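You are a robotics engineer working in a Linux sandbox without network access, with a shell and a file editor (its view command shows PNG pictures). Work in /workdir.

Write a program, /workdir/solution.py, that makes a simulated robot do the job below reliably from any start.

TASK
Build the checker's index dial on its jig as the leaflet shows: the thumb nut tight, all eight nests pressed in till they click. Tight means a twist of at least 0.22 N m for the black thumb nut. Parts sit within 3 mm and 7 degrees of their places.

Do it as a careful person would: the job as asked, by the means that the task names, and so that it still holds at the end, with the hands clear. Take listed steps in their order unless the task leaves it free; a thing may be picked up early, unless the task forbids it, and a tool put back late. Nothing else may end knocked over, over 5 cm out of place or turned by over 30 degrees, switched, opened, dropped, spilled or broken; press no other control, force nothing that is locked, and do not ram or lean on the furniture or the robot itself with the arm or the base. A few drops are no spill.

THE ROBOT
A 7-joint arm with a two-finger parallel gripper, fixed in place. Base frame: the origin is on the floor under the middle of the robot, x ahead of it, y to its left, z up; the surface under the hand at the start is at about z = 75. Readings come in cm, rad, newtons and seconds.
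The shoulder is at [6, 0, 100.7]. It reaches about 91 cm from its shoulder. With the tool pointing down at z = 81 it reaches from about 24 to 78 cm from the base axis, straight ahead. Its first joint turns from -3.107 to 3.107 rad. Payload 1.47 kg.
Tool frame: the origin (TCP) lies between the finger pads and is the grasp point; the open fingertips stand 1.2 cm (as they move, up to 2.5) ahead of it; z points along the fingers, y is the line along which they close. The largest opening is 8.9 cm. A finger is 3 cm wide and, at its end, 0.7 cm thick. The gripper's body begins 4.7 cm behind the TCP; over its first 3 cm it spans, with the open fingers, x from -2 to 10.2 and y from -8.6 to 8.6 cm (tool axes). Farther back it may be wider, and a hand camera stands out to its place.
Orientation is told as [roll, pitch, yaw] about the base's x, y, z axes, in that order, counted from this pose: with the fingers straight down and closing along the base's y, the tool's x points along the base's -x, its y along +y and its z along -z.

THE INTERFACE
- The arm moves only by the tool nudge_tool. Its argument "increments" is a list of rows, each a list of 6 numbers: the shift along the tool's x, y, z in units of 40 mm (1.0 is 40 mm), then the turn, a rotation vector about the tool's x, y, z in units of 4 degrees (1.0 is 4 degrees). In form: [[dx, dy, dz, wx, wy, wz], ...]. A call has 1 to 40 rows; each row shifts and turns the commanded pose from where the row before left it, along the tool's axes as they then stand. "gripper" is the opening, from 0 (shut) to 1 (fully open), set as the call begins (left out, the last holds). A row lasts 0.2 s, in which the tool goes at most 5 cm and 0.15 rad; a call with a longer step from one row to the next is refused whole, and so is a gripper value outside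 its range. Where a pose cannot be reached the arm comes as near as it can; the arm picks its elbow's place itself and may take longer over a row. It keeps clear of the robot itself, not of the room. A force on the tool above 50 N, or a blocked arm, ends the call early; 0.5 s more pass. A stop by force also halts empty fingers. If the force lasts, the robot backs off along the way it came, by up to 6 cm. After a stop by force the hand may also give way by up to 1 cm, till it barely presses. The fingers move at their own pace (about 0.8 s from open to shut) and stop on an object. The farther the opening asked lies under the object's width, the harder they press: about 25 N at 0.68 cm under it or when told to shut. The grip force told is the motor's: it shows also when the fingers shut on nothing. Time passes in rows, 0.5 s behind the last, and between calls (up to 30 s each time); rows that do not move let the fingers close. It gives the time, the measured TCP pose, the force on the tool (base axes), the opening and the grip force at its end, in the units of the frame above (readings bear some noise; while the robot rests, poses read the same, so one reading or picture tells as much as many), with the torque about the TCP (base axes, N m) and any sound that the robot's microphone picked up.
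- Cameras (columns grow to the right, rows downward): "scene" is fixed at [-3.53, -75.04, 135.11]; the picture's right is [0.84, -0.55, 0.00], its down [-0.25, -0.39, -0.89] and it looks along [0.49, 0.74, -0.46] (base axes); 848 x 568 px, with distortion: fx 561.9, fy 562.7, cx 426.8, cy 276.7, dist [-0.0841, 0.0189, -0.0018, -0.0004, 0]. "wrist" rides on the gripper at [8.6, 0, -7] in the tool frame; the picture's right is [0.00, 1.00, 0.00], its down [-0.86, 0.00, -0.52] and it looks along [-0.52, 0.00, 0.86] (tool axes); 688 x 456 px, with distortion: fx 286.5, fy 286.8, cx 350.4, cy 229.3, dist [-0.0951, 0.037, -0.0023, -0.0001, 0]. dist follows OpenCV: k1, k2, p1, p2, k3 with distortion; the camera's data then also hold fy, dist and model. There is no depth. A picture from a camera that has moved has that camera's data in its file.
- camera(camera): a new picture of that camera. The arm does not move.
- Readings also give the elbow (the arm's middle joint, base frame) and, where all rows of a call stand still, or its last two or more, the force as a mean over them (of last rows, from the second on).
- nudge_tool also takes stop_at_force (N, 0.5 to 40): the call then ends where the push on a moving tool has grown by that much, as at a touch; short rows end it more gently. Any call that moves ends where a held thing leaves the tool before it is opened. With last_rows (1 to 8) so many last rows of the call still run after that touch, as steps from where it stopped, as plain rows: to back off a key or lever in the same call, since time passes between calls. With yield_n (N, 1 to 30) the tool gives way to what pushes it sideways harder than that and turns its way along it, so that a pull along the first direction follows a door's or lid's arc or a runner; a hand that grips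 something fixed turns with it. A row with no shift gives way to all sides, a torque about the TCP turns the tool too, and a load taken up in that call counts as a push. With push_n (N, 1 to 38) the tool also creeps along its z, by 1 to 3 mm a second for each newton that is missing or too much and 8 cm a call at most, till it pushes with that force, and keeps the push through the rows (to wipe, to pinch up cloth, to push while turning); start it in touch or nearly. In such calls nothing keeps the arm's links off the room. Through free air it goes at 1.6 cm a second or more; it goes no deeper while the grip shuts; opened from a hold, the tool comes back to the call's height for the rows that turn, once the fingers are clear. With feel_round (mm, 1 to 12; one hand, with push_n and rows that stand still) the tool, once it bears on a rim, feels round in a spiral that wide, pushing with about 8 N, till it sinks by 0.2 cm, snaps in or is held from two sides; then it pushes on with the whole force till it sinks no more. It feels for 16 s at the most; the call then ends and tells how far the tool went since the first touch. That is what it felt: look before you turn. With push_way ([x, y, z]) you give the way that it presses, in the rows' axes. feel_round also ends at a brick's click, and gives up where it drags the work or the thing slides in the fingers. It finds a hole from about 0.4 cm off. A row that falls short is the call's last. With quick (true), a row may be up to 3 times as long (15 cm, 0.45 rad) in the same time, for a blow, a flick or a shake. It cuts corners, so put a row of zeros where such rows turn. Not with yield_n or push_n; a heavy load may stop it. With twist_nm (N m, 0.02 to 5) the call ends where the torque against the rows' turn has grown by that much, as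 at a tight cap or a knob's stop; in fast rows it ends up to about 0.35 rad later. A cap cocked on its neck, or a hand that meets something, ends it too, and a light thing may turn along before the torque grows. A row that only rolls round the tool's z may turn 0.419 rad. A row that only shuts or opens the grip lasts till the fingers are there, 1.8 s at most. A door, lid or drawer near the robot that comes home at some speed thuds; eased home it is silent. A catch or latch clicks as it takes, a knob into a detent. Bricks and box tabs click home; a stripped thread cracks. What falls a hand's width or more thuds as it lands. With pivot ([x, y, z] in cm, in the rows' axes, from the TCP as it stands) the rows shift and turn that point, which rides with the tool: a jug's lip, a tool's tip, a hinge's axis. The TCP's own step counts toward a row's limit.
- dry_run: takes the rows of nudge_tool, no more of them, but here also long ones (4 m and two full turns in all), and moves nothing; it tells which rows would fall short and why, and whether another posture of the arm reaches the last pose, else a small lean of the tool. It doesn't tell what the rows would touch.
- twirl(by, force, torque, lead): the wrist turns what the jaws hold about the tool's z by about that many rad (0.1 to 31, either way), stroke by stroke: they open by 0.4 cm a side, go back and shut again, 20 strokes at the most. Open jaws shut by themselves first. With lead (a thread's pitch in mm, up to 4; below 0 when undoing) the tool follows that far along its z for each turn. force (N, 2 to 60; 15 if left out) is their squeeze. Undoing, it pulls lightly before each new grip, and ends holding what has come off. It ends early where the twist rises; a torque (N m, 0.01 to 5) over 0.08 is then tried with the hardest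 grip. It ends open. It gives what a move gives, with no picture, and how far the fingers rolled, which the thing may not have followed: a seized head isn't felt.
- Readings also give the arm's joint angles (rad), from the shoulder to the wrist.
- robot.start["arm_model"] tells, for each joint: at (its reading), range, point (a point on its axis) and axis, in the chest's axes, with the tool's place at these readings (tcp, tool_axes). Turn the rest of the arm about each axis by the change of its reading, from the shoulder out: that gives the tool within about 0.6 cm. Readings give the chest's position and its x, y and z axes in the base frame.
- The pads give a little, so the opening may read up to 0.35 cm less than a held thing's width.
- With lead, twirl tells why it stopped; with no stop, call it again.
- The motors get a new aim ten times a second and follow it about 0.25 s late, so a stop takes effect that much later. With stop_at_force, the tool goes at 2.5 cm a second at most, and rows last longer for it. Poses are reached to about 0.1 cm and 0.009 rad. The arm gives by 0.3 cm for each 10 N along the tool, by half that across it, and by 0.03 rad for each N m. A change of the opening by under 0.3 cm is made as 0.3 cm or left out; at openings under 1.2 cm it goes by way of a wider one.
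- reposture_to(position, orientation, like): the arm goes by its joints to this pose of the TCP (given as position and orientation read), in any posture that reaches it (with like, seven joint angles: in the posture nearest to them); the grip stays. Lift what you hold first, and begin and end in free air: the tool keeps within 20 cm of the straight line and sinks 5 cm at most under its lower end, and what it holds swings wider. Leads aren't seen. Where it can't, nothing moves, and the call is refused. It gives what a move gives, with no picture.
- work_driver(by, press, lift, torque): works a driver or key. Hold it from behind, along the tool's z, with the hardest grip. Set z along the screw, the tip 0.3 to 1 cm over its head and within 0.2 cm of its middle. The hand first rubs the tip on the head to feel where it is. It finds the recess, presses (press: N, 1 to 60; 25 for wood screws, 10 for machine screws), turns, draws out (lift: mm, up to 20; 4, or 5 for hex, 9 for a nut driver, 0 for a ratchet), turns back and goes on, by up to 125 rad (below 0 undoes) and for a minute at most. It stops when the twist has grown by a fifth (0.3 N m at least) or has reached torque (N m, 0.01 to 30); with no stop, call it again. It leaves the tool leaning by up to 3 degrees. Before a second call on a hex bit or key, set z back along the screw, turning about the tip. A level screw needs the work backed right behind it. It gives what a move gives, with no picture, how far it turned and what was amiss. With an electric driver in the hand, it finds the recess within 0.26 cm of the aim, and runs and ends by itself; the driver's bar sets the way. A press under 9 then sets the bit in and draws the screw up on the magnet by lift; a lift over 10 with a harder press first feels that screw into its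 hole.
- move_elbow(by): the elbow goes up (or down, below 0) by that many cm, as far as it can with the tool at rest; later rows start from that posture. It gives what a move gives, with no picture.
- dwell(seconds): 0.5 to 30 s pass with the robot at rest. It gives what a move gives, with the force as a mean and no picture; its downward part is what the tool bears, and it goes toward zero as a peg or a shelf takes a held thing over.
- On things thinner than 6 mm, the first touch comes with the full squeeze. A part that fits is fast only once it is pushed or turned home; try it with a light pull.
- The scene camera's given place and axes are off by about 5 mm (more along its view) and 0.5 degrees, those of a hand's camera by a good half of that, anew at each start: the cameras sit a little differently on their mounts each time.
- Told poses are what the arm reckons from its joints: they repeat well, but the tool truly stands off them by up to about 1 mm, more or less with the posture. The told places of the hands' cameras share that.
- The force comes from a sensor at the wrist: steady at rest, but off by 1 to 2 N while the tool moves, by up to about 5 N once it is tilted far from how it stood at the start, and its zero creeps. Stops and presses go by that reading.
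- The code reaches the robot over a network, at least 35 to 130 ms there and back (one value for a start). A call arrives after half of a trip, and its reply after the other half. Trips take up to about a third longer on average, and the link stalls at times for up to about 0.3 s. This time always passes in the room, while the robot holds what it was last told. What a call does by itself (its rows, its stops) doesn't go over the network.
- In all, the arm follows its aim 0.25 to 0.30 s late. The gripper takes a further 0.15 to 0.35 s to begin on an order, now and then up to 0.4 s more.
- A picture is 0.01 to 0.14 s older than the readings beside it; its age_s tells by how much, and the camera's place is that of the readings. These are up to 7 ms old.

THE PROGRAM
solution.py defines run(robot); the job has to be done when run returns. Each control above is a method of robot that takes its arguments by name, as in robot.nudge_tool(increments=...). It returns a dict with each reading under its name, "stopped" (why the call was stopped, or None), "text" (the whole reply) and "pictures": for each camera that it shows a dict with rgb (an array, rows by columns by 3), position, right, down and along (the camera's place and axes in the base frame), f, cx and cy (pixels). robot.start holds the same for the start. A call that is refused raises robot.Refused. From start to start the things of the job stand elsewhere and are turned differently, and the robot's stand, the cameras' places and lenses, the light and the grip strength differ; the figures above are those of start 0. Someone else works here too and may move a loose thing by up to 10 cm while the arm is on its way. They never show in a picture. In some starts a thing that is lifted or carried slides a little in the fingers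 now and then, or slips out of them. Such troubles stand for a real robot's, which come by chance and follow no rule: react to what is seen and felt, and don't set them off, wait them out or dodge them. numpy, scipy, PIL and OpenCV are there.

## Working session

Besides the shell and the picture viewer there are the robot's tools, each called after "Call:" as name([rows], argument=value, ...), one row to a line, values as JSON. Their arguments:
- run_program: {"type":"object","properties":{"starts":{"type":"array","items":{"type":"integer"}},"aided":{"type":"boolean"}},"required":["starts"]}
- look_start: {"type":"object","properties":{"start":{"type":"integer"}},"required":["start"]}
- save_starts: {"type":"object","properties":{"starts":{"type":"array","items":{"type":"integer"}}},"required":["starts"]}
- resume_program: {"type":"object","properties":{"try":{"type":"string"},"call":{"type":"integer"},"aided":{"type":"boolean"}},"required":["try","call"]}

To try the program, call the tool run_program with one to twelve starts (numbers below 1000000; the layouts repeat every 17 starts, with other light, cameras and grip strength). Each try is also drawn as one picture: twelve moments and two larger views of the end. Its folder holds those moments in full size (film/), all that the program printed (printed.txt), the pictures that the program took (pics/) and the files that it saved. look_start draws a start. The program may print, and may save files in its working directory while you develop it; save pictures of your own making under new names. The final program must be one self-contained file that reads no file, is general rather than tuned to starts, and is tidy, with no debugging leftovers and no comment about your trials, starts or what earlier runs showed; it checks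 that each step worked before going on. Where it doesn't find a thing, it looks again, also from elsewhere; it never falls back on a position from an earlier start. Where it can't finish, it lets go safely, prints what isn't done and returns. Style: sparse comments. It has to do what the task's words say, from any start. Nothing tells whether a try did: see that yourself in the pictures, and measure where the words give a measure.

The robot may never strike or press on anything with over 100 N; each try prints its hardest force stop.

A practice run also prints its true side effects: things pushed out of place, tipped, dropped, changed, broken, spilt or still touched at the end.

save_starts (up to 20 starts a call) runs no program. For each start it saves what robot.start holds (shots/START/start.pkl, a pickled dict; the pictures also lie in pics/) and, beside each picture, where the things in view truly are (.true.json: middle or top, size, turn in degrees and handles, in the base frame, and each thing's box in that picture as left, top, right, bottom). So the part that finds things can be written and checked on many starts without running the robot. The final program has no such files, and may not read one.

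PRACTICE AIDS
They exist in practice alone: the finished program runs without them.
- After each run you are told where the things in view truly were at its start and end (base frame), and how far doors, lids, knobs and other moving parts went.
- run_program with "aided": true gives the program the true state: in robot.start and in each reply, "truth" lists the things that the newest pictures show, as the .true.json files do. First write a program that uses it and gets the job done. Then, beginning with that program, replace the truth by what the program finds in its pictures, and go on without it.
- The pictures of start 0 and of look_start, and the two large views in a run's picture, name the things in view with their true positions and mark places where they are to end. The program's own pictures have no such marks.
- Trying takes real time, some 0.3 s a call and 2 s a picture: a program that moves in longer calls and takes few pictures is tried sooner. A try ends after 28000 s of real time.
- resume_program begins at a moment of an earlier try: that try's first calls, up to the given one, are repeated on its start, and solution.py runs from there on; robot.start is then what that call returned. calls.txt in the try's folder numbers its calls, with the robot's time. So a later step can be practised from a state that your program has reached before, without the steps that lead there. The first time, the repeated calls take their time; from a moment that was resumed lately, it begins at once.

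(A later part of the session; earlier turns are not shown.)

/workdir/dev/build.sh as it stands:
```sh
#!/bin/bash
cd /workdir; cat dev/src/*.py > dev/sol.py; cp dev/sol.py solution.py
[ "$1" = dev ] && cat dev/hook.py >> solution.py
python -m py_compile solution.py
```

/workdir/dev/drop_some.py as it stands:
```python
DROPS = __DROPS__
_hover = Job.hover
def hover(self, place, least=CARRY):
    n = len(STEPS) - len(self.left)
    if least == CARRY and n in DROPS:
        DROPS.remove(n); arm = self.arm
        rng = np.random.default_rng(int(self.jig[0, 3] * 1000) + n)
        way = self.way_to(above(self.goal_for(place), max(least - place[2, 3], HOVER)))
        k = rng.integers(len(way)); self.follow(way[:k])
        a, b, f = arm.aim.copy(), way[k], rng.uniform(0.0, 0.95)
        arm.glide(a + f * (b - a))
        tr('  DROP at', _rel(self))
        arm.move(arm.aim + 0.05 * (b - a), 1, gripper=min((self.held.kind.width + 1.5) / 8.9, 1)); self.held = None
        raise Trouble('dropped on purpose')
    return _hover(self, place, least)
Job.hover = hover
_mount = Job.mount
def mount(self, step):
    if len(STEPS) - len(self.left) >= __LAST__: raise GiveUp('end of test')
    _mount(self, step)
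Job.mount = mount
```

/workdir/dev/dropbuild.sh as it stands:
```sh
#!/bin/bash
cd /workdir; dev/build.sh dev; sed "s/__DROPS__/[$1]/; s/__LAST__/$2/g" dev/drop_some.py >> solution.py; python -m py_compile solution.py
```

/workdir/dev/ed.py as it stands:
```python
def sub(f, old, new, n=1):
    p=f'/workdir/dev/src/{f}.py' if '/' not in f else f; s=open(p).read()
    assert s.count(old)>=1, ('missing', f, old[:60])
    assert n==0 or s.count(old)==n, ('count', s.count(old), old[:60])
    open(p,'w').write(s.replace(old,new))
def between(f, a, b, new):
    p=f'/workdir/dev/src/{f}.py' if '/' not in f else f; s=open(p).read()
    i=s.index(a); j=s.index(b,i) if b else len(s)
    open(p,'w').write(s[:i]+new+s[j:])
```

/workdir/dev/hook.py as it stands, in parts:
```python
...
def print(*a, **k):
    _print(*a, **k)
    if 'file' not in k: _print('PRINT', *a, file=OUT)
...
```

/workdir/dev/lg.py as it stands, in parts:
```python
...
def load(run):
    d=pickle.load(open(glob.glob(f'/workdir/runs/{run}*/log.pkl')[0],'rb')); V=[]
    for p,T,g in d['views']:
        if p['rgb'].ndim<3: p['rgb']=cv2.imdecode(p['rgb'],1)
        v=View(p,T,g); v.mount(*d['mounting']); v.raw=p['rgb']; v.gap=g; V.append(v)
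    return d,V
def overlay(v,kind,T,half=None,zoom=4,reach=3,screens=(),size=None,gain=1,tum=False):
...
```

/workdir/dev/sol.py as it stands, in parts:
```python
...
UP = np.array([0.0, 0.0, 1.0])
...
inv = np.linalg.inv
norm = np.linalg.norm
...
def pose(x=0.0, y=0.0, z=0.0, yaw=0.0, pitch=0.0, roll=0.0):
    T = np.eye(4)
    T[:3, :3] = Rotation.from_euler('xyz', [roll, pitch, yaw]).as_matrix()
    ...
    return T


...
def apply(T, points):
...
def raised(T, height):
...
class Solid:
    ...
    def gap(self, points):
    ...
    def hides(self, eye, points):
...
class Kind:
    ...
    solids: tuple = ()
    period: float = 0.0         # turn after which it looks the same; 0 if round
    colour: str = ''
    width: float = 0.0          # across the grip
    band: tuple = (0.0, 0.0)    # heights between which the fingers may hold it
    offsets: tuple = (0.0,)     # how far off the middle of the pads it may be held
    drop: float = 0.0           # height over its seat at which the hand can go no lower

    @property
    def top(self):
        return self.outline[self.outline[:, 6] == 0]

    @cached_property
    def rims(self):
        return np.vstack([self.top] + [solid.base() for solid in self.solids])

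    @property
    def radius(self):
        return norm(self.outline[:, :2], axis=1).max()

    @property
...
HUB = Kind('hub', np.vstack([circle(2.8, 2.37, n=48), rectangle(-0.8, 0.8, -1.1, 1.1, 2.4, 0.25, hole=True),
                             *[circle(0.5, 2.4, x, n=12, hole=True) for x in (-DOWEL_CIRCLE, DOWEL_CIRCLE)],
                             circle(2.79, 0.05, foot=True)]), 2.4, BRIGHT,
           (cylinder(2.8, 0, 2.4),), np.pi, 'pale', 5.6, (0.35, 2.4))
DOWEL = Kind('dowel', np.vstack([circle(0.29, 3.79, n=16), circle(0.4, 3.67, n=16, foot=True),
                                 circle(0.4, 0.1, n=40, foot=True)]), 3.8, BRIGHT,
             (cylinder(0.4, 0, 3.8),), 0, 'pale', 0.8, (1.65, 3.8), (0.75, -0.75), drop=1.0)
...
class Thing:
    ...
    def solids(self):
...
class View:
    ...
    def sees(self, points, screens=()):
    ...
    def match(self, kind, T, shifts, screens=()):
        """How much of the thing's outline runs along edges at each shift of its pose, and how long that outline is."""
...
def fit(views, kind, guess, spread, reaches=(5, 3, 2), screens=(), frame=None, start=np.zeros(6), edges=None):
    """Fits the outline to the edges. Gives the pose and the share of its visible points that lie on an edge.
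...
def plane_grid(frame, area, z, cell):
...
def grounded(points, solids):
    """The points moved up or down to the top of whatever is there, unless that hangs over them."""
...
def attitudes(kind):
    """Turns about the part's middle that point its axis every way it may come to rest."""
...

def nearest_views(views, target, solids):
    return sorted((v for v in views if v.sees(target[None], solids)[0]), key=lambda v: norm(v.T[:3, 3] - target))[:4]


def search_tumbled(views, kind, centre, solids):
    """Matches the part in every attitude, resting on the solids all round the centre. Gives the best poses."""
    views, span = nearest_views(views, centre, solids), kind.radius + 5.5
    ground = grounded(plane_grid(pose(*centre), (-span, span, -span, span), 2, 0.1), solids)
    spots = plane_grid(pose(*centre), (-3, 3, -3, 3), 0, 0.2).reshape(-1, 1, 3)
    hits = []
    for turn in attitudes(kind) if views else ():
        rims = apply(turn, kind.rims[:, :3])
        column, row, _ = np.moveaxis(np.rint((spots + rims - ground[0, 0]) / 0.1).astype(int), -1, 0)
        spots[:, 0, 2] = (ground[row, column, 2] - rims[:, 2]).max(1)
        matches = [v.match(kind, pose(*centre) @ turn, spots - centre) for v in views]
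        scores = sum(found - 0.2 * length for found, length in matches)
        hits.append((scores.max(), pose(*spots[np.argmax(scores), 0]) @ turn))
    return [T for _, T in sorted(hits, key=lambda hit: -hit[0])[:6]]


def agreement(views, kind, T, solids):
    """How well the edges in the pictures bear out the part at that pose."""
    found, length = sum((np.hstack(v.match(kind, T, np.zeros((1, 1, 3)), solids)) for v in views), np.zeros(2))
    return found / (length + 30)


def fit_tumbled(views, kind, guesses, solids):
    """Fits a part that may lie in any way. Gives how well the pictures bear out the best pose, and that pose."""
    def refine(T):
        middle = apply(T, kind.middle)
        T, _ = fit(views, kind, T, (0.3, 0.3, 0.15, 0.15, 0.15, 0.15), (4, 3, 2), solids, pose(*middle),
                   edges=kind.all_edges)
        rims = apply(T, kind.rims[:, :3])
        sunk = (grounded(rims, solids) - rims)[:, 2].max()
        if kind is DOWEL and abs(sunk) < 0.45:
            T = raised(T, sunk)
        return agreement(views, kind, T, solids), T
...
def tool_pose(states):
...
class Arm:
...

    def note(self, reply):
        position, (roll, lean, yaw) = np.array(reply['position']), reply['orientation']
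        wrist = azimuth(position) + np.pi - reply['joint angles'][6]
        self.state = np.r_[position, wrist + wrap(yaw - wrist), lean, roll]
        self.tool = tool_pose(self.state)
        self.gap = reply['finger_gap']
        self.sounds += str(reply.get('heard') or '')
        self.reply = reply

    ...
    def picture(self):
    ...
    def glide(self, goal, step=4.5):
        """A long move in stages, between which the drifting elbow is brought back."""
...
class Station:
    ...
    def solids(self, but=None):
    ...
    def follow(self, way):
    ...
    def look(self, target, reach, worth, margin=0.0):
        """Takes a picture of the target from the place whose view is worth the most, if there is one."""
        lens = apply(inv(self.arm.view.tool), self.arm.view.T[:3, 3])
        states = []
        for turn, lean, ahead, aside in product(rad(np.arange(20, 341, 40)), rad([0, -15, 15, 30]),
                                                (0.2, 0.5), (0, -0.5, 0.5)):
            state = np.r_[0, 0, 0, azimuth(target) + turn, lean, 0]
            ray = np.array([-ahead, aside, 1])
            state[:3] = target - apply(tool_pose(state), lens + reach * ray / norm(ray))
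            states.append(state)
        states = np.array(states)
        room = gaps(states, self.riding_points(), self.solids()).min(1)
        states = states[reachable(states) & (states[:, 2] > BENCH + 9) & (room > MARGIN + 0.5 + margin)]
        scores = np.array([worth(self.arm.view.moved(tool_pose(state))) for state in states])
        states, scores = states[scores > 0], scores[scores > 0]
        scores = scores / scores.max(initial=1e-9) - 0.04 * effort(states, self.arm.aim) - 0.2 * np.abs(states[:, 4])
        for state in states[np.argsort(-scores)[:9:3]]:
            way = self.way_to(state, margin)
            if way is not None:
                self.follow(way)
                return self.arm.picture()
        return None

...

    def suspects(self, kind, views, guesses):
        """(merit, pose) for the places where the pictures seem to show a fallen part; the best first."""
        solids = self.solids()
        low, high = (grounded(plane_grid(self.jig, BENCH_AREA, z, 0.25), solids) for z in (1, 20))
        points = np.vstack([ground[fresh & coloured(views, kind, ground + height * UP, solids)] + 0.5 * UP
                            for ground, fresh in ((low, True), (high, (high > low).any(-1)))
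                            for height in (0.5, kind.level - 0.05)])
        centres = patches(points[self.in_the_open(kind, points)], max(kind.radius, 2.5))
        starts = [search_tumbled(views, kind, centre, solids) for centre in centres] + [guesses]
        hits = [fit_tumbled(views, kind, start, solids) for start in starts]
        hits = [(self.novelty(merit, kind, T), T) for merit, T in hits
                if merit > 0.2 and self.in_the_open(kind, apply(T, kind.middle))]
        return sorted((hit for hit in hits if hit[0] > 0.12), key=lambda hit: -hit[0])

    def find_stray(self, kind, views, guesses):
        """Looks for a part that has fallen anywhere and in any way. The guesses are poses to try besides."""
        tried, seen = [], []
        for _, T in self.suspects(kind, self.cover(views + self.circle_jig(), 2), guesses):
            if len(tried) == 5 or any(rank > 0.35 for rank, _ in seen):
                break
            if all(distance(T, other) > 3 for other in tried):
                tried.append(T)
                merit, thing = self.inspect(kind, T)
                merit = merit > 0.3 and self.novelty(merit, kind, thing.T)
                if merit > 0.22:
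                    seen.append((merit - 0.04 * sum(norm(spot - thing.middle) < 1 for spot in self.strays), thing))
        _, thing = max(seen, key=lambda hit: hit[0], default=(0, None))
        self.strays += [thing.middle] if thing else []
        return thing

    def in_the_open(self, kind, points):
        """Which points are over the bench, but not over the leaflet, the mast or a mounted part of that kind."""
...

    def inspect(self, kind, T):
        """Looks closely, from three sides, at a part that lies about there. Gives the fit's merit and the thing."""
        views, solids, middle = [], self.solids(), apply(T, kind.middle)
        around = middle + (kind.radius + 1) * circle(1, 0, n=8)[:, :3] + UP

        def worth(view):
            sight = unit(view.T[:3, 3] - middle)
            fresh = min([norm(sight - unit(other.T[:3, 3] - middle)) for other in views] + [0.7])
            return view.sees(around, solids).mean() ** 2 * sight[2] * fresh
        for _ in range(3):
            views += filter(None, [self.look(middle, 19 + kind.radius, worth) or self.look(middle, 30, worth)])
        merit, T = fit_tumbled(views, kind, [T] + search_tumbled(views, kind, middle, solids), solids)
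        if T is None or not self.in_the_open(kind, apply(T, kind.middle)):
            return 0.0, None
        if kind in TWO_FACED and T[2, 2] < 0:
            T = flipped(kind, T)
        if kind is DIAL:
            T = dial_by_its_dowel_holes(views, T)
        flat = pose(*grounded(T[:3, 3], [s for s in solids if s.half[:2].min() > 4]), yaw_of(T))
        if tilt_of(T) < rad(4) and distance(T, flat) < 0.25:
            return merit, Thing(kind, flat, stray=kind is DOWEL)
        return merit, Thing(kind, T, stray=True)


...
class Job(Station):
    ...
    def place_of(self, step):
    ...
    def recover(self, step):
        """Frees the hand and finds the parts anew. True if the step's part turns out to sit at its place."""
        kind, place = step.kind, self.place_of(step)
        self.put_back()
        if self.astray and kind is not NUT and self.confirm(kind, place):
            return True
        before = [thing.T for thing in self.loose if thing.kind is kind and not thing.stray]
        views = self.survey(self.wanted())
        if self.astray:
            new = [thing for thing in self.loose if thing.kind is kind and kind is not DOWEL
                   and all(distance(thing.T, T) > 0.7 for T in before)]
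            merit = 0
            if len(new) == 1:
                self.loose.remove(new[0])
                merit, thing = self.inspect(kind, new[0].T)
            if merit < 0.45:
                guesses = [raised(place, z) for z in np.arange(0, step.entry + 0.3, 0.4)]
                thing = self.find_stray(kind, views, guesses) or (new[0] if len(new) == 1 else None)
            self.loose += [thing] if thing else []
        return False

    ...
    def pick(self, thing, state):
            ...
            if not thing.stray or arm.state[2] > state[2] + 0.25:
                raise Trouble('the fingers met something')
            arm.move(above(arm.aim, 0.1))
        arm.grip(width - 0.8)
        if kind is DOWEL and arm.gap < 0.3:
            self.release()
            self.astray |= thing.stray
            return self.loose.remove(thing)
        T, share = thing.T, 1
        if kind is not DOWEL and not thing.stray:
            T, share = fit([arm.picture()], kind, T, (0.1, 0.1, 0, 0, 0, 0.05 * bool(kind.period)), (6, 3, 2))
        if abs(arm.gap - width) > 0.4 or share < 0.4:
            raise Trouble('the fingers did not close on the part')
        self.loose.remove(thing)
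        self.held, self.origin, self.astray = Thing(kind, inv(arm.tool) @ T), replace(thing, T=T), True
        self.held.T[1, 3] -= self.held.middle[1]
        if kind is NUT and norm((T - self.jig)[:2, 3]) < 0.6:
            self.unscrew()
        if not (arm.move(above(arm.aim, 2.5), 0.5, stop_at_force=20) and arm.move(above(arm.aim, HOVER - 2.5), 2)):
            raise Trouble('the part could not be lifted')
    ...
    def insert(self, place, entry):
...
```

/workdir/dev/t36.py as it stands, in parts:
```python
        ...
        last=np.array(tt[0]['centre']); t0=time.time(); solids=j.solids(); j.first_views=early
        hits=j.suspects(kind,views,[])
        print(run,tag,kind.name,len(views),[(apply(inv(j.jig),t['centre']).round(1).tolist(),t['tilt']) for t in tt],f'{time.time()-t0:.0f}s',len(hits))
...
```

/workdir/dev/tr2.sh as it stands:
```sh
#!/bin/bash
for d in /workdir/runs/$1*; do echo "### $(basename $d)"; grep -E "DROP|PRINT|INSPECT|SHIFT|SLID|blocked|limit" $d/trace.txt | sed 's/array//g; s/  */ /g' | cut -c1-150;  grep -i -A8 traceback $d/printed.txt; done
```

View /workdir/dev/o.png

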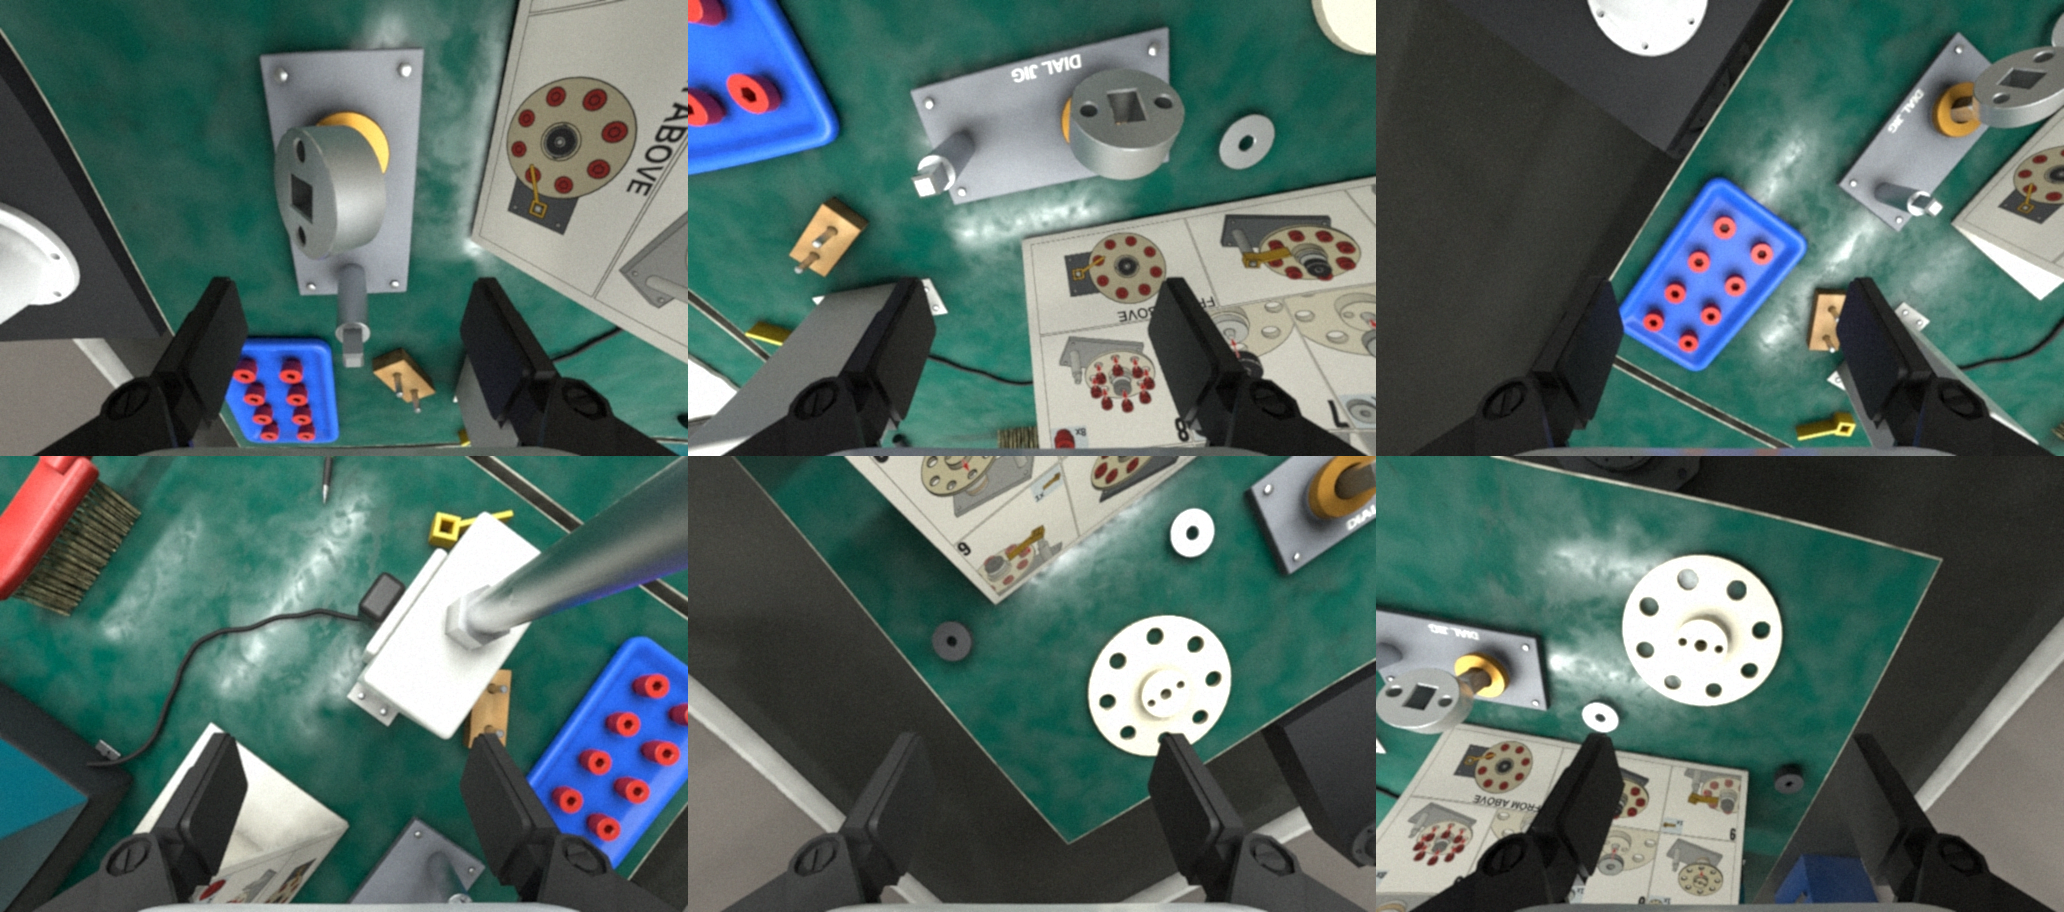

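```bash
cd /workdir/dev; python - <<'E'
from ed import *
between('c_vision','def nearest_views(','def agreement(','''def nearest_views(views, target, solids):
    screens = [solid for solid in solids if solid.gap(target) > 0]
    return sorted((v for v in views if v.sees(target[None], screens)[0]), key=lambda v: norm(v.T[:3, 3] - target))[:4]


def search_attitudes(views, kind, centre, spots):
    """Matches the part in every attitude, with its middle at the spots that go with it. Gives the best poses."""
    hits = []
    for turn in attitudes(kind) if views else ():
        middles = spots(turn)
        matches = [v.match(kind, pose(*centre) @ turn, middles[:, None] - centre) for v in views]
        scores = sum(found - 0.2 * length for found, length in matches)
        hits.append((scores.max(), pose(*middles[np.argmax(scores)]) @ turn))
    return [T for _, T in sorted(hits, key=lambda hit: -hit[0])[:6]]


def search_resting(views, kind, centre, solids):
    """Poses of a part that may rest on the solids anywhere round the centre."""
    span = kind.radius + 5.5
    ground = grounded(plane_grid(pose(*centre), (-span, span, -span, span), 2, 0.1), solids)
    places = plane_grid(pose(*centre), (-3, 3, -3, 3), 0, 0.2).reshape(-1, 1, 3)

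    def spots(turn):
        rims = apply(turn, kind.rims[:, :3])
        column, row, _ = np.moveaxis(np.rint((places + rims - ground[0, 0]) / 0.1).astype(int), -1, 0)
        return np.c_[places[:, 0, :2], (ground[row, column, 2] - rims[:, 2]).max(1)]
    return search_attitudes(nearest_views(views, centre, solids), kind, centre, spots)


def search_hanging(views, kind, centre, solids):
    """Poses of a part that may have caught on a pin or in a hole close to the centre."""
    spots = np.vstack([plane_grid(pose(*centre), (-1.5, 1.5, -1.5, 1.5), z, 0.25) for z in np.arange(-1, 1, 0.25)])
    return search_attitudes(nearest_views(views, centre + UP, solids), kind, centre, lambda _: spots.reshape(-1, 3))


''')
sub('f_station','''    def suspects(self, kind, views, guesses):''','''    def suspects(self, kind, views, hooks):''')
sub('f_station','''        starts = [search_tumbled(views, kind, centre, solids) for centre in centres] + [guesses]
''','''        starts = [search_resting(views, kind, centre, solids) for centre in centres]
        starts += [search_hanging(views, kind, hook, solids) for hook in hooks]
''')
sub('f_station','''for merit, T in hits
                if merit > 0.2 and self.in_the_open(kind, apply(T, kind.middle))]''','''for merit, T in hits if merit > 0.2 and self.plausible(kind, T)]''')
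sub('f_station','''    def find_stray(self, kind, views, guesses):
        """Looks for a part that has fallen anywhere and in any way. The guesses are poses to try besides."""''','''    def find_stray(self, kind, views, hooks):
        """Looks for a part that has fallen anywhere and in any way. The hooks are points where it may have caught."""''')
sub('f_station','2), guesses):','2), hooks):')
sub('f_station','[T] + search_tumbled(','[T] + search_resting(')
sub('f_station','''not self.in_the_open(kind, apply(T, kind.middle)):''','''not self.plausible(kind, T):''')
sub('f_station','''    def inspect(self, kind, T):''','''    def plausible(self, kind, T):
        """Whether the part would be in the open there, and not inside another loose thing."""
        point = apply(T, kind.middle) + 0.3 * UP
        return self.in_the_open(kind, point) and all(s.gap(point) > -0.2 for t in self.loose for s in t.solids())

    def inspect(self, kind, T):''')
sub('g_job','''                guesses = [raised(place, z) for z in np.arange(0, step.entry + 0.3, 0.4)]
                thing = self.find_stray(kind, views, guesses) or (new[0] if len(new) == 1 else None)
''','''                hooks = [apply(place, kind.middle + z * UP) for z in np.arange(0.8, step.entry + 1, 2)]
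                thing = self.find_stray(kind, views, hooks)
''')
sub('/workdir/dev/t36.py','hits=j.suspects(kind,views,[])','st=j.left[0]; hits=j.suspects(kind,views,[apply(j.place_of(st),kind.middle+z*UP) for z in np.arange(0.8,st.entry+1,2)])')
E
./build.sh dev
export OMP_NUM_THREADS=1 OPENBLAS_NUM_THREADS=1; (timeout 570 python t36.py 032_start17 > o1.txt 2>&1 &); timeout 570 python t36.py 032_start27 > o2.txt 2>&1; sleep 20; cat o1.txt o2.txt
```

```text
Still running in the background as job /tmp/bash_jobs.1000/743df3903a69 (pid 8864).
```

```bash
sleep 15; cd /workdir/dev; cat o1.txt o2.txt
```

```text
032_start17 r0_132 thrust ring 17 [([3.3, -6.9, 1.2], 15)] 72s 1
      TRUE  0.62 old 0.05 [ 3.3 -6.9  1.2] 14
032_start17 r1_435 hub 18 [([-0.3, -0.9, 9.1], 55)] 420s 22
      TRUE  0.50 old 0.08 [-0.3 -0.9  9.1] 55
      false 0.34 old 0.04 [20.8 28.9  2.8] 64
      false 0.30 old 0.04 [-30.4  -6.7   3. ] 71
      false 0.29 old 0.05 [-17.8 -10.5   3.9] 77
032_start27 r0_134 thrust ring 8 [([6.2, -7.6, 1.1], 167)] 74s 1
      TRUE  0.61 old 0.10 [ 6.3 -7.6  1.1] 13
032_start27 r1_317 hub 8 [([-25.1, 6.9, 1.2], 0)] 392s 21
      TRUE  0.71 old 0.04 [-25.1   6.9   1.2] 0
      TRUE  0.66 old 0.03 [-24.9   7.2   1.6] 17
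      false 0.45 old 0.04 [-16.6 -19.6  -0.2] 50
      false 0.39 old 0.05 [-19.3 -18.9   0.6] 50
```

```bash
cd /workdir; python - <<'E'
import sys; sys.path.insert(0,'dev')
from ed import *
sub('/workdir/dev/drop_some.py','''        arm.glide(a + f * (b - a))
''','''        if 99 in DROPS:
            self.follow(way[k:]); a = arm.aim.copy(); h = rng.uniform(0, 6.3); r = rng.uniform(0.5, 1.6)
            a[:2] += r * np.cos(h), r * np.sin(h); b = a
        arm.glide(a + f * (b - a))
''')
E
dev/dropbuild.sh 0,1,99 2
```

```text
(no output)
```

Call:
run_program(starts=[17,19,22,25], aided=true)

```text
start 17: the program ran to its end; ended at 626 s after 372 calls; force stops 0; side effects: none; picture: runs/033_start17/film.png
truly, at the start (base frame, cm): bronze thrust ring middle [27.2, -2.9, 75.5], turned -61.0 degrees; dial hub middle [27.3, 12.1, 76.2], turned 32.0 degrees; index dial middle [31.8, 33.0, 76.1], turned -91.0 degrees; steel clamp ring middle [44.5, 21.8, 75.5], turned 93.0 degrees; steel dowel middle [44.5, -17.0, 77.4], turned -58.0 degrees; steel dowel middle [46.8, -20.7, 77.4], turned -58.0 degrees; yellow reject gate middle [58.6, -33.9, 76.0], turned 24.0 degrees; red nest middle [26.9, -15.9, 76.3], turned -91.0 degrees; red nest middle [26.8, -21.1, 76.3], turned -91.0 degrees; red nest middle [26.7, -26.3, 76.3], turned -91.0 degrees; red nest middle [26.6, -31.5, 76.3], turned -91.0 degrees; red nest middle [32.3, -16.0, 76.3], turned -91.0 degrees; red nest middle [32.2, -21.2, 76.3], turned -91.0 degrees; red nest middle [32.1, -26.4, 76.3], turned -91.0 degrees; red nest middle [32.0, -31.6, 76.3], turned -91.0 degrees; black thumb nut middle [50.4, 48.5, 76.1], turned 122.0 degrees
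truly, at the end (base frame, cm): bronze thrust ring middle [39.8, 9.1, 77.5], turned 169.0 degrees; dial hub middle [39.8, 9.1, 79.2], turned 90.0 degrees; index dial middle [31.8, 33.0, 76.1], turned -91.0 degrees; steel clamp ring middle [44.5, 21.8, 75.5], turned 93.0 degrees; steel dowel middle [44.5, -17.0, 77.4], turned -58.0 degrees; steel dowel middle [46.8, -20.7, 77.4], turned -58.0 degrees; yellow reject gate middle [58.6, -33.9, 76.0], turned 24.0 degrees; red nest middle [26.9, -15.9, 76.3], turned -91.0 degrees; red nest middle [26.8, -21.1, 76.3], turned -91.0 degrees; red nest middle [26.7, -26.3, 76.3], turned -91.0 degrees; red nest middle [26.6, -31.5, 76.3], turned -91.0 degrees; red nest middle [32.3, -16.0, 76.3], turned -91.0 degrees; red nest middle [32.2, -21.2, 76.3], turned -91.0 degrees; red nest middle [32.1, -26.4, 76.3], turned -91.0 degrees; red nest middle [32.0, -31.6, 76.3], turned -91.0 degrees; black thumb nut middle [50.4, 48.5, 76.1], turned 122.0 degrees
thrust ring on the spindle: dropped on purpose
hub on the key: dropped on purpose
Stopping: end of test
Not done: dowel 1 in the hub; dowel 2 in the hub; dial on the dowels; clamp ring on the dial; thumb nut tight; nest 1 clicked in; nest 2 clicked in; nest 3 clicked in; nest 4 clicked in; nest 5 clicked in; nest 6 clicked in; nest 7 clicked in; nest 8 clicked in; gate on the post

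start 19: the program ran to its end; ended at 463 s after 294 calls; force stops 0; side effects: none; picture: runs/033_start19/film.png
truly, at the start (base frame, cm): bronze thrust ring middle [46.3, 5.8, 75.5], turned -21.0 degrees; dial hub middle [29.2, -0.1, 76.2], turned 29.0 degrees; index dial middle [31.7, 14.7, 76.1], turned -96.0 degrees; steel clamp ring middle [39.8, 31.2, 75.5], turned -161.0 degrees; steel dowel middle [48.7, -29.9, 77.4], turned -90.0 degrees; steel dowel middle [48.7, -34.3, 77.4], turned -90.0 degrees; yellow reject gate middle [45.9, -42.1, 76.0], turned -173.0 degrees; red nest middle [27.8, -25.9, 76.3], turned -91.0 degrees; red nest middle [27.7, -31.1, 76.3], turned -91.0 degrees; red nest middle [27.7, -36.3, 76.3], turned -91.0 degrees; red nest middle [27.6, -41.5, 76.3], turned -91.0 degrees; red nest middle [33.2, -25.9, 76.3], turned -91.0 degrees; red nest middle [33.1, -31.1, 76.3], turned -91.0 degrees; red nest middle [33.1, -36.3, 76.3], turned -91.0 degrees; red nest middle [33.0, -41.5, 76.3], turned -91.0 degrees; black thumb nut middle [46.0, 20.0, 76.1], turned -143.0 degrees
truly, at the end (base frame, cm): bronze thrust ring middle [39.8, -6.0, 77.5], turned -174.0 degrees; dial hub middle [39.8, -6.0, 79.2], turned -89.0 degrees; index dial middle [31.7, 14.7, 76.1], turned -96.0 degrees; steel clamp ring middle [39.8, 31.2, 75.5], turned -161.0 degrees; steel dowel middle [48.7, -29.9, 77.4], turned -90.0 degrees; steel dowel middle [48.7, -34.3, 77.4], turned -90.0 degrees; yellow reject gate middle [45.9, -42.1, 76.0], turned -173.0 degrees; red nest middle [27.8, -25.9, 76.3], turned -91.0 degrees; red nest middle [27.7, -31.1, 76.3], turned -91.0 degrees; red nest middle [27.7, -36.3, 76.3], turned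 -91.0 degrees; red nest middle [27.6, -41.5, 76.3], turned -91.0 degrees; red nest middle [33.2, -25.9, 76.3], turned -91.0 degrees; red nest middle [33.1, -31.1, 76.3], turned -91.0 degrees; red nest middle [33.1, -36.3, 76.3], turned -91.0 degrees; red nest middle [33.0, -41.5, 76.3], turned -91.0 degrees; black thumb nut middle [46.0, 20.0, 76.1], turned -143.0 degrees
thrust ring on the spindle: dropped on purpose
hub on the key: dropped on purpose
Stopping: end of test
Not done: dowel 1 in the hub; dowel 2 in the hub; dial on the dowels; clamp ring on the dial; thumb nut tight; nest 1 clicked in; nest 2 clicked in; nest 3 clicked in; nest 4 clicked in; nest 5 clicked in; nest 6 clicked in; nest 7 clicked in; nest 8 clicked in; gate on the post

start 22: the program ran to its end; ended at 929 s after 559 calls; force stops 0; side effects: none; picture: runs/033_start22/film.png
truly, at the start (base frame, cm): bronze thrust ring middle [53.2, 2.9, 75.5], turned -17.0 degrees; dial hub middle [51.8, 30.5, 76.2], turned 172.0 degrees; index dial middle [36.1, 20.9, 76.1], turned -169.0 degrees; steel clamp ring middle [48.0, 39.0, 75.5], turned -19.0 degrees; steel dowel middle [55.6, -15.8, 77.4], turned -100.0 degrees; steel dowel middle [54.8, -20.1, 77.4], turned -100.0 degrees; yellow reject gate middle [53.3, -34.3, 76.0], turned -94.0 degrees; red nest middle [35.3, -21.6, 76.3], turned -91.0 degrees; red nest middle [35.2, -26.8, 76.3], turned -91.0 degrees; red nest middle [35.1, -32.0, 76.3], turned -91.0 degrees; red nest middle [35.0, -37.2, 76.3], turned -91.0 degrees; red nest middle [40.7, -21.7, 76.3], turned -91.0 degrees; red nest middle [40.6, -26.9, 76.3], turned -91.0 degrees; red nest middle [40.5, -32.1, 76.3], turned -91.0 degrees; red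 nest middle [40.4, -37.3, 76.3], turned -91.0 degrees; black thumb nut middle [39.6, 40.2, 76.1], turned 43.0 degrees
truly, at the end (base frame, cm): bronze thrust ring middle [44.8, -0.9, 77.5], turned -116.0 degrees; dial hub middle [44.8, -1.0, 79.2], turned 90.0 degrees; index dial middle [36.1, 20.9, 76.1], turned -169.0 degrees; steel dowel middle [55.6, -15.8, 77.4], turned -100.0 degrees; steel dowel middle [54.8, -20.1, 77.4], turned -100.0 degrees; yellow reject gate middle [53.3, -34.3, 76.0], turned -94.0 degrees; red nest middle [35.3, -21.6, 76.3], turned -91.0 degrees; red nest middle [35.2, -26.8, 76.3], turned -91.0 degrees; red nest middle [35.1, -32.0, 76.3], turned -91.0 degrees; red nest middle [35.0, -37.2, 76.3], turned -91.0 degrees; red nest middle [40.7, -21.7, 76.3], turned -91.0 degrees; red nest middle [40.6, -26.9, 76.3], turned -91.0 degrees; red nest middle [40.5, -32.1, 76.3], turned -91.0 degrees; red nest middle [40.4, -37.3, 76.3], turned -91.0 degrees; black thumb nut middle [39.6, 40.2, 76.1], turned 43.0 degrees; dowel holder middle [55.2, -18.0, 75.9], turned -100.0 degrees
thrust ring on the spindle: dropped on purpose
thrust ring on the spindle: the fingers did not close on the part
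hub on the key: dropped on purpose
hub on the key: the fingers did not close on the part
Stopping: end of test
Not done: dowel 1 in the hub; dowel 2 in the hub; dial on the dowels; clamp ring on the dial; thumb nut tight; nest 1 clicked in; nest 2 clicked in; nest 3 clicked in; nest 4 clicked in; nest 5 clicked in; nest 6 clicked in; nest 7 clicked in; nest 8 clicked in; gate on the post

start 25: the program ran to its end; ended at 314 s after 200 calls; force stops 0; side effects: none; picture: runs/033_start25/film.png
truly, at the start (base frame, cm): bronze thrust ring middle [23.5, 57.3, 75.5], turned -9.0 degrees; dial hub middle [-4.6, 56.6, 76.2], turned 98.0 degrees; index dial middle [9.4, 48.4, 76.1], turned 122.0 degrees; steel clamp ring middle [11.6, 68.2, 75.5], turned 17.0 degrees; steel dowel middle [52.1, 26.9, 77.4], turned -68.0 degrees; steel dowel middle [53.7, 22.9, 77.4], turned -68.0 degrees; yellow reject gate middle [50.1, 44.3, 76.0], turned -90.0 degrees; red nest middle [36.0, 16.0, 76.3], turned -42.0 degrees; red nest middle [39.9, 12.5, 76.3], turned -42.0 degrees; red nest middle [43.8, 9.0, 76.3], turned -42.0 degrees; red nest middle [47.6, 5.5, 76.3], turned -42.0 degrees; red nest middle [39.6, 20.0, 76.3], turned -42.0 degrees; red nest middle [43.5, 16.5, 76.3], turned -42.0 degrees; red nest middle [47.4, 13.0, 76.3], turned -42.0 degrees; red nest middle [51.2, 9.6, 76.3], turned -42.0 degrees; black thumb nut middle [3.5, 65.2, 76.1], turned 41.0 degrees
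truly, at the end (base frame, cm): bronze thrust ring middle [28.8, 41.6, 77.5], turned 165.0 degrees; dial hub middle [28.8, 41.6, 79.2], turned 134.0 degrees; index dial middle [9.1, 48.5, 76.1], turned 121.0 degrees; steel clamp ring middle [11.6, 68.2, 75.5], turned 17.0 degrees; steel dowel middle [52.1, 26.9, 77.4], turned -68.0 degrees; steel dowel middle [53.7, 22.9, 77.4], turned -68.0 degrees; yellow reject gate middle [50.1, 44.3, 76.0], turned -90.0 degrees; red nest middle [36.0, 16.0, 76.3], turned -42.0 degrees; red nest middle [39.9, 12.5, 76.3], turned -42.0 degrees; red nest middle [43.8, 9.0, 76.3], turned -42.0 degrees; red nest middle [47.6, 5.5, 76.3], turned -42.0 degrees; red nest middle [39.6, 20.0, 76.3], turned -42.0 degrees; red nest middle [43.5, 16.5, 76.3], turned -42.0 degrees; red nest middle [47.4, 13.0, 76.3], turned -42.0 degrees; red nest middle [51.2, 9.6, 76.3], turned -42.0 degrees; black thumb nut middle [3.5, 65.2, 76.1], turned 41.0 degrees
thrust ring on the spindle: dropped on purpose
hub on the key: dropped on purpose
Stopping: end of test
Not done: dowel 1 in the hub; dowel 2 in the hub; dial on the dowels; clamp ring on the dial; thumb nut tight; nest 1 clicked in; nest 2 clicked in; nest 3 clicked in; nest 4 clicked in; nest 5 clicked in; nest 6 clicked in; nest 7 clicked in; nest 8 clicked in; gate on the post
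```

```bash
cd /workdir; dev/tr2.sh 033
```

```text
### 033_start17
 DROP at [ 0.18 -1.21 13.01]
PRINT thrust ring on the spindle: dropped on purpose
 INSPECT #32 thrust ring 0.53 (([ 0.6 , -8.34, 2.65]), 90, True) ('bronze thrust ring', ([0.06, 0.01, 0.05]), 90)
 SHIFT to [39. 6.73 1.73] tilt [90. 40.]
 INSPECT #35 thrust ring 0.77 (([39.03, 6.63, 0.5 ]), 0, False) ('bronze thrust ring', ([0.05, 0.02, 0. ]), 0)
 DROP at [-0.53 0.87 12.97]
PRINT hub on the key: dropped on purpose
 INSPECT #53 hub 0.76 (([-5.59, 8.05, 1.2 ]), 0, False) ('dial hub', ([-0.02, 0. , 0. ]), 180)
PRINT Stopping: end of test
PRINT Not done: dowel 1 in the hub; dowel 2 in the hub; dial on the dowels; clamp ring on the dial; thumb nut tight; nest 1 clicked in; nest 2 clicked
### 033_start19
 DROP at [-0.42 1.36 12.97]
PRINT thrust ring on the spindle: dropped on purpose
 INSPECT #23 thrust ring 0.74 (([-2.2 , 9.38, 0.5 ]), 0, False) ('bronze thrust ring', ([ 0.07, -0.03, 0. ]), 180)
 DROP at [-0.63 -0.14 12.99]
PRINT hub on the key: dropped on purpose
 INSPECT #40 hub 0.77 (([-10.03, 0.91, 1.2 ]), 0, False) ('dial hub', ([0.04, 0.05, 0. ]), 180)
PRINT Stopping: end of test
PRINT Not done: dowel 1 in the hub; dowel 2 in the hub; dial on the dowels; clamp ring on the dial; thumb nut tight; nest 1 clicked in; nest 2 clicked
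### 033_start22
 DROP at [-0.2 0.72 13.01]
PRINT thrust ring on the spindle: dropped on purpose
 INSPECT #32 thrust ring 0.62 (([ 0.08, -0.27, 4.96]), 31, True) ('bronze thrust ring', ([-0.01, 0.01, 0.04]), 31)
 SHIFT to [-14. 5. 0.] tilt [31. 0.]
 INSPECT #36 thrust ring 0.75 (([-14.2 , 4.93, 0.5 ]), 0, False) ('bronze thrust ring', ([0.12, 0.02, 0. ]), 0)
PRINT thrust ring on the spindle: the fingers did not close on the part
 INSPECT #49 thrust ring 0.75 (([-20.22, 8.38, 0.5 ]), 0, False) ('bronze thrust ring', ([ 0.07, -0. , 0. ]), 0)
 DROP at [ 1.1 0.2 13.03]
PRINT hub on the key: dropped on purpose
 INSPECT #76 hub 0.70 (([6.11, 0.44, 2.4 ]), 0, False) ('dial hub', ([0.07, 0.04, 0. ]), 180)
PRINT hub on the key: the fingers did not close on the part
 INSPECT #89 hub 0.75 (([6.14, 0.5 , 2.4 ]), 0, False) ('dial hub', ([0.02, 0.07, 0. ]), 180)
PRINT Stopping: end of test
PRINT Not done: dowel 1 in the hub; dowel 2 in the hub; dial on the dowels; clamp ring on the dial; thumb nut tight; nest 1 clicked in; nest 2 clicked
### 033_start25
 DROP at [-1.22 -0.68 12.98]
PRINT thrust ring on the spindle: dropped on purpose
 INSPECT #24 thrust ring 0.69 (([-7.91, -5.55, 1.16]), 15, True) ('bronze thrust ring', ([0.01, 0.06, 0.04]), 165)
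 DROP at [ 0.16 0.62 13.08]
PRINT hub on the key: dropped on purpose
PRINT Stopping: end of test
PRINT Not done: dowel 1 in the hub; dowel 2 in the hub; dial on the dowels; clamp ring on the dial; thumb nut tight; nest 1 clicked in; nest 2 clicked
```

```bash
cd /workdir; grep -A22 "INSPECT #76" runs/033_start22/trace.txt | cut -c1-170; grep -B8 -m1 "did not close" runs/033_start22/trace.txt | cut -c1-170; cd dev; python - <<'E'
from t16 import *
d,V=load('033_start22')
F=[f for f in d['fits'] if f[0] in('pick','sight') and f[2]=='hub']
ims=[overlay(V[f[1][0]],HUB,f[4],size=400,half=130) for f in F if f[0]=='pick']
print([(f[0],f[1],round(f[5],2)) for f in F])
cv2.imwrite('o.png',np.hstack(ims))
E
```

```text
  INSPECT #76 hub 0.70 (array([6.11, 0.44, 2.4 ]), 0, False) ('dial hub', array([0.07, 0.04, 0.  ]), 180)
== hub on the key t=757.9
  pick [6.11 0.44 1.2 ] turn [106.  -0.]
   fit sight #79 hub 0.68 [0.04 0.01 0.  ] [ 0.   0.  -0.8]
   fit sight #79 hub 0.67 [-0.07  0.    0.  ] [ 0.   0.  -0.9]
   fit pick #80 hub 0.36 [0.07 0.01 0.  ] [0. 0. 3.]
PRINT hub on the key: the fingers did not close on the part
  PUT BACK 777.6 None 5.59
   fit seen_at #81 hub 0.48 [-0.1   1.03 -1.44] [ 0.   0.  -0.6]
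   fit seen_at #82 hub 0.29 [-0.24  0.17 -0.65] [ 0.   0.  -0.1]
   fit seen_at #83 hub 0.24 [ 0.17  0.42 -0.39] [ 0.   0.  -0.8]
survey 89 [('nest ', 37.9, -29.6), ('dial', 36.2, 20.8), ('hub', 45.3, -7.4), ('gate', 54.2, -37.3), ('dowel', 55.2, -18.1), ('dowel', 54.8, -20.3), ('dowel', 55.6, -16.0
  INSPECT #89 hub 0.75 (array([6.14, 0.5 , 2.4 ]), 0, False) ('dial hub', array([0.02, 0.07, 0.  ]), 180)
== hub on the key t=864.7
  pick [6.14 0.5  1.2 ] turn [105.  -0.]
   fit sight #92 hub 0.70 [-0.    0.02  0.  ] [ 0.   0.  -0.4]
   fit sight #92 hub 0.67 [-0.1   0.02  0.  ] [ 0.   0.  -0.5]
   fit pick #93 hub 0.40 [0.02 0.07 0.  ] [0.  0.  0.5]
  held [-0.05  0.    2.61] 5.59
   hand #94 0.79 kept [-0.06 -0.07 -0.  ] [-0.  -0.2  0.2] err [ 0.01 -0.03 -0.03] tilt 180
  release [0.01 0.02 2.99] [0.1, -0.2, 0.5]
   fit seen_at #95 hub 0.98 [-0.01 -0.06 -0.11] [0.  0.  0.1]
PRINT Stopping: end of test
  held [0.3  0.01 1.9 ] 5.4
   hand #35 0.78 kept [-0.1  -0.03  0.04] [ 0.  -0.2  0. ] err [ 0.14  0.06 -0.05] tilt 1
  release [-14.07   5.     0.86] [0.1, 0.5, -0.3]
  INSPECT #36 thrust ring 0.75 (array([-14.2 ,   4.93,   0.5 ]), 0, False) ('bronze thrust ring', array([0.12, 0.02, 0.  ]), 0)
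  pick [-14.2    4.93   0.  ] turn [249.  -0.]
   fit sight #39 thrust ring 0.80 [0.05 0.   0.  ] [0. 0. 0.]
   fit sight #39 thrust ring 0.81 [0.03 0.01 0.  ] [0. 0. 0.]
   fit pick #40 thrust ring 0.04 [-0.03  0.25  0.  ] [0. 0. 0.]
PRINT thrust ring on the spindle: the fingers did not close on the part
[('sight', [56], np.float64(1.0)), ('sight', [56], np.float64(1.0)), ('pick', [57], np.float64(0.88)), ('sight', [79], np.float64(0.68)), ('sight', [79], np.float64(0.67)), ('pick', [80], np.float64(0.36)), ('sight', [92], np.float64(0.7)), ('sight', [92], np.float64(0.67)), ('pick', [93], np.float64(0.4))]
```

View /workdir/dev/o.png

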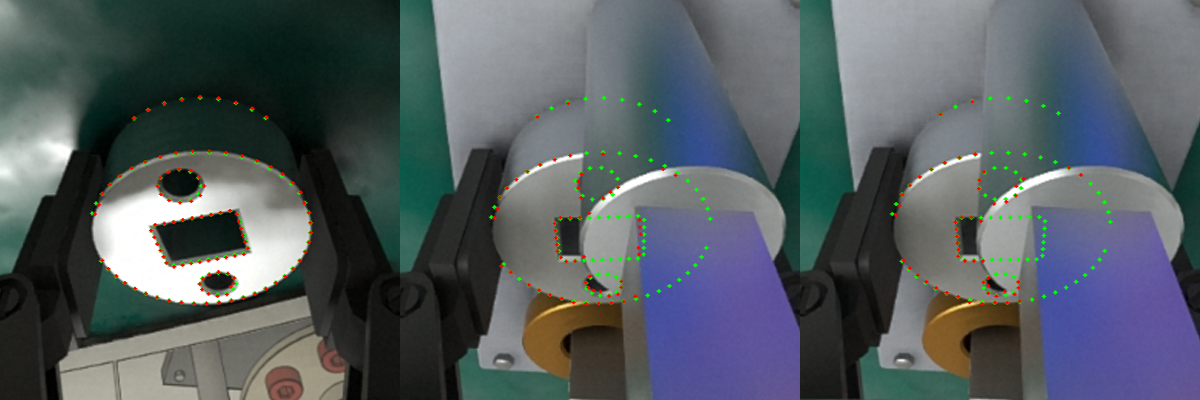

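```bash
cd /workdir/dev; python - <<'E'
from ed import *
sub('g_job','''        T, share = thing.T, 1
        if kind is not DOWEL and not thing.stray:
            T, share = fit([arm.picture()], kind, T, (0.1, 0.1, 0, 0, 0, 0.05 * bool(kind.period)), (6, 3, 2))
''','''        T, share, screens = thing.T, 1, self.screens()
        hidden = any(s.hides(apply(arm.tool, self.lens), apply(T, kind.level * UP)) for s in screens)
        if not (hidden or thing.stray or kind is DOWEL):
            T, share = fit([arm.picture()], kind, T, (0.1, 0.1, 0, 0, 0, 0.05 * bool(kind.period)), (6, 3, 2), screens)
''')
sub('g_job','apply(arm.tool, self.lens)','apply(arm.tool, arm.lens)')
sub('f_station','''        lens = apply(inv(self.arm.view.tool), self.arm.view.T[:3, 3])
''','')
sub('f_station','apply(tool_pose(state), lens + reach','apply(tool_pose(state), self.arm.lens + reach')
sub('d_arm','''    def note(self, reply):''','''    @property
    def lens(self):
        return apply(inv(self.view.tool), self.view.T[:3, 3])

    def note(self, reply):''')
E
cd ..; dev/dropbuild.sh 2,3,4,5,6,7,8,15,99 99; grep -n "screens()" dev/src/*.py
```

```text
dev/src/f_station.py:135:        views, screens = list(views), self.screens()
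dev/src/g_job.py:191:        T, share, screens = thing.T, 1, self.screens()
dev/src/g_job.py:207:        views, screens = [self.arm.picture()], self.screens()
dev/src/g_job.py:404:                       (6, 3, 2), self.screens())
```

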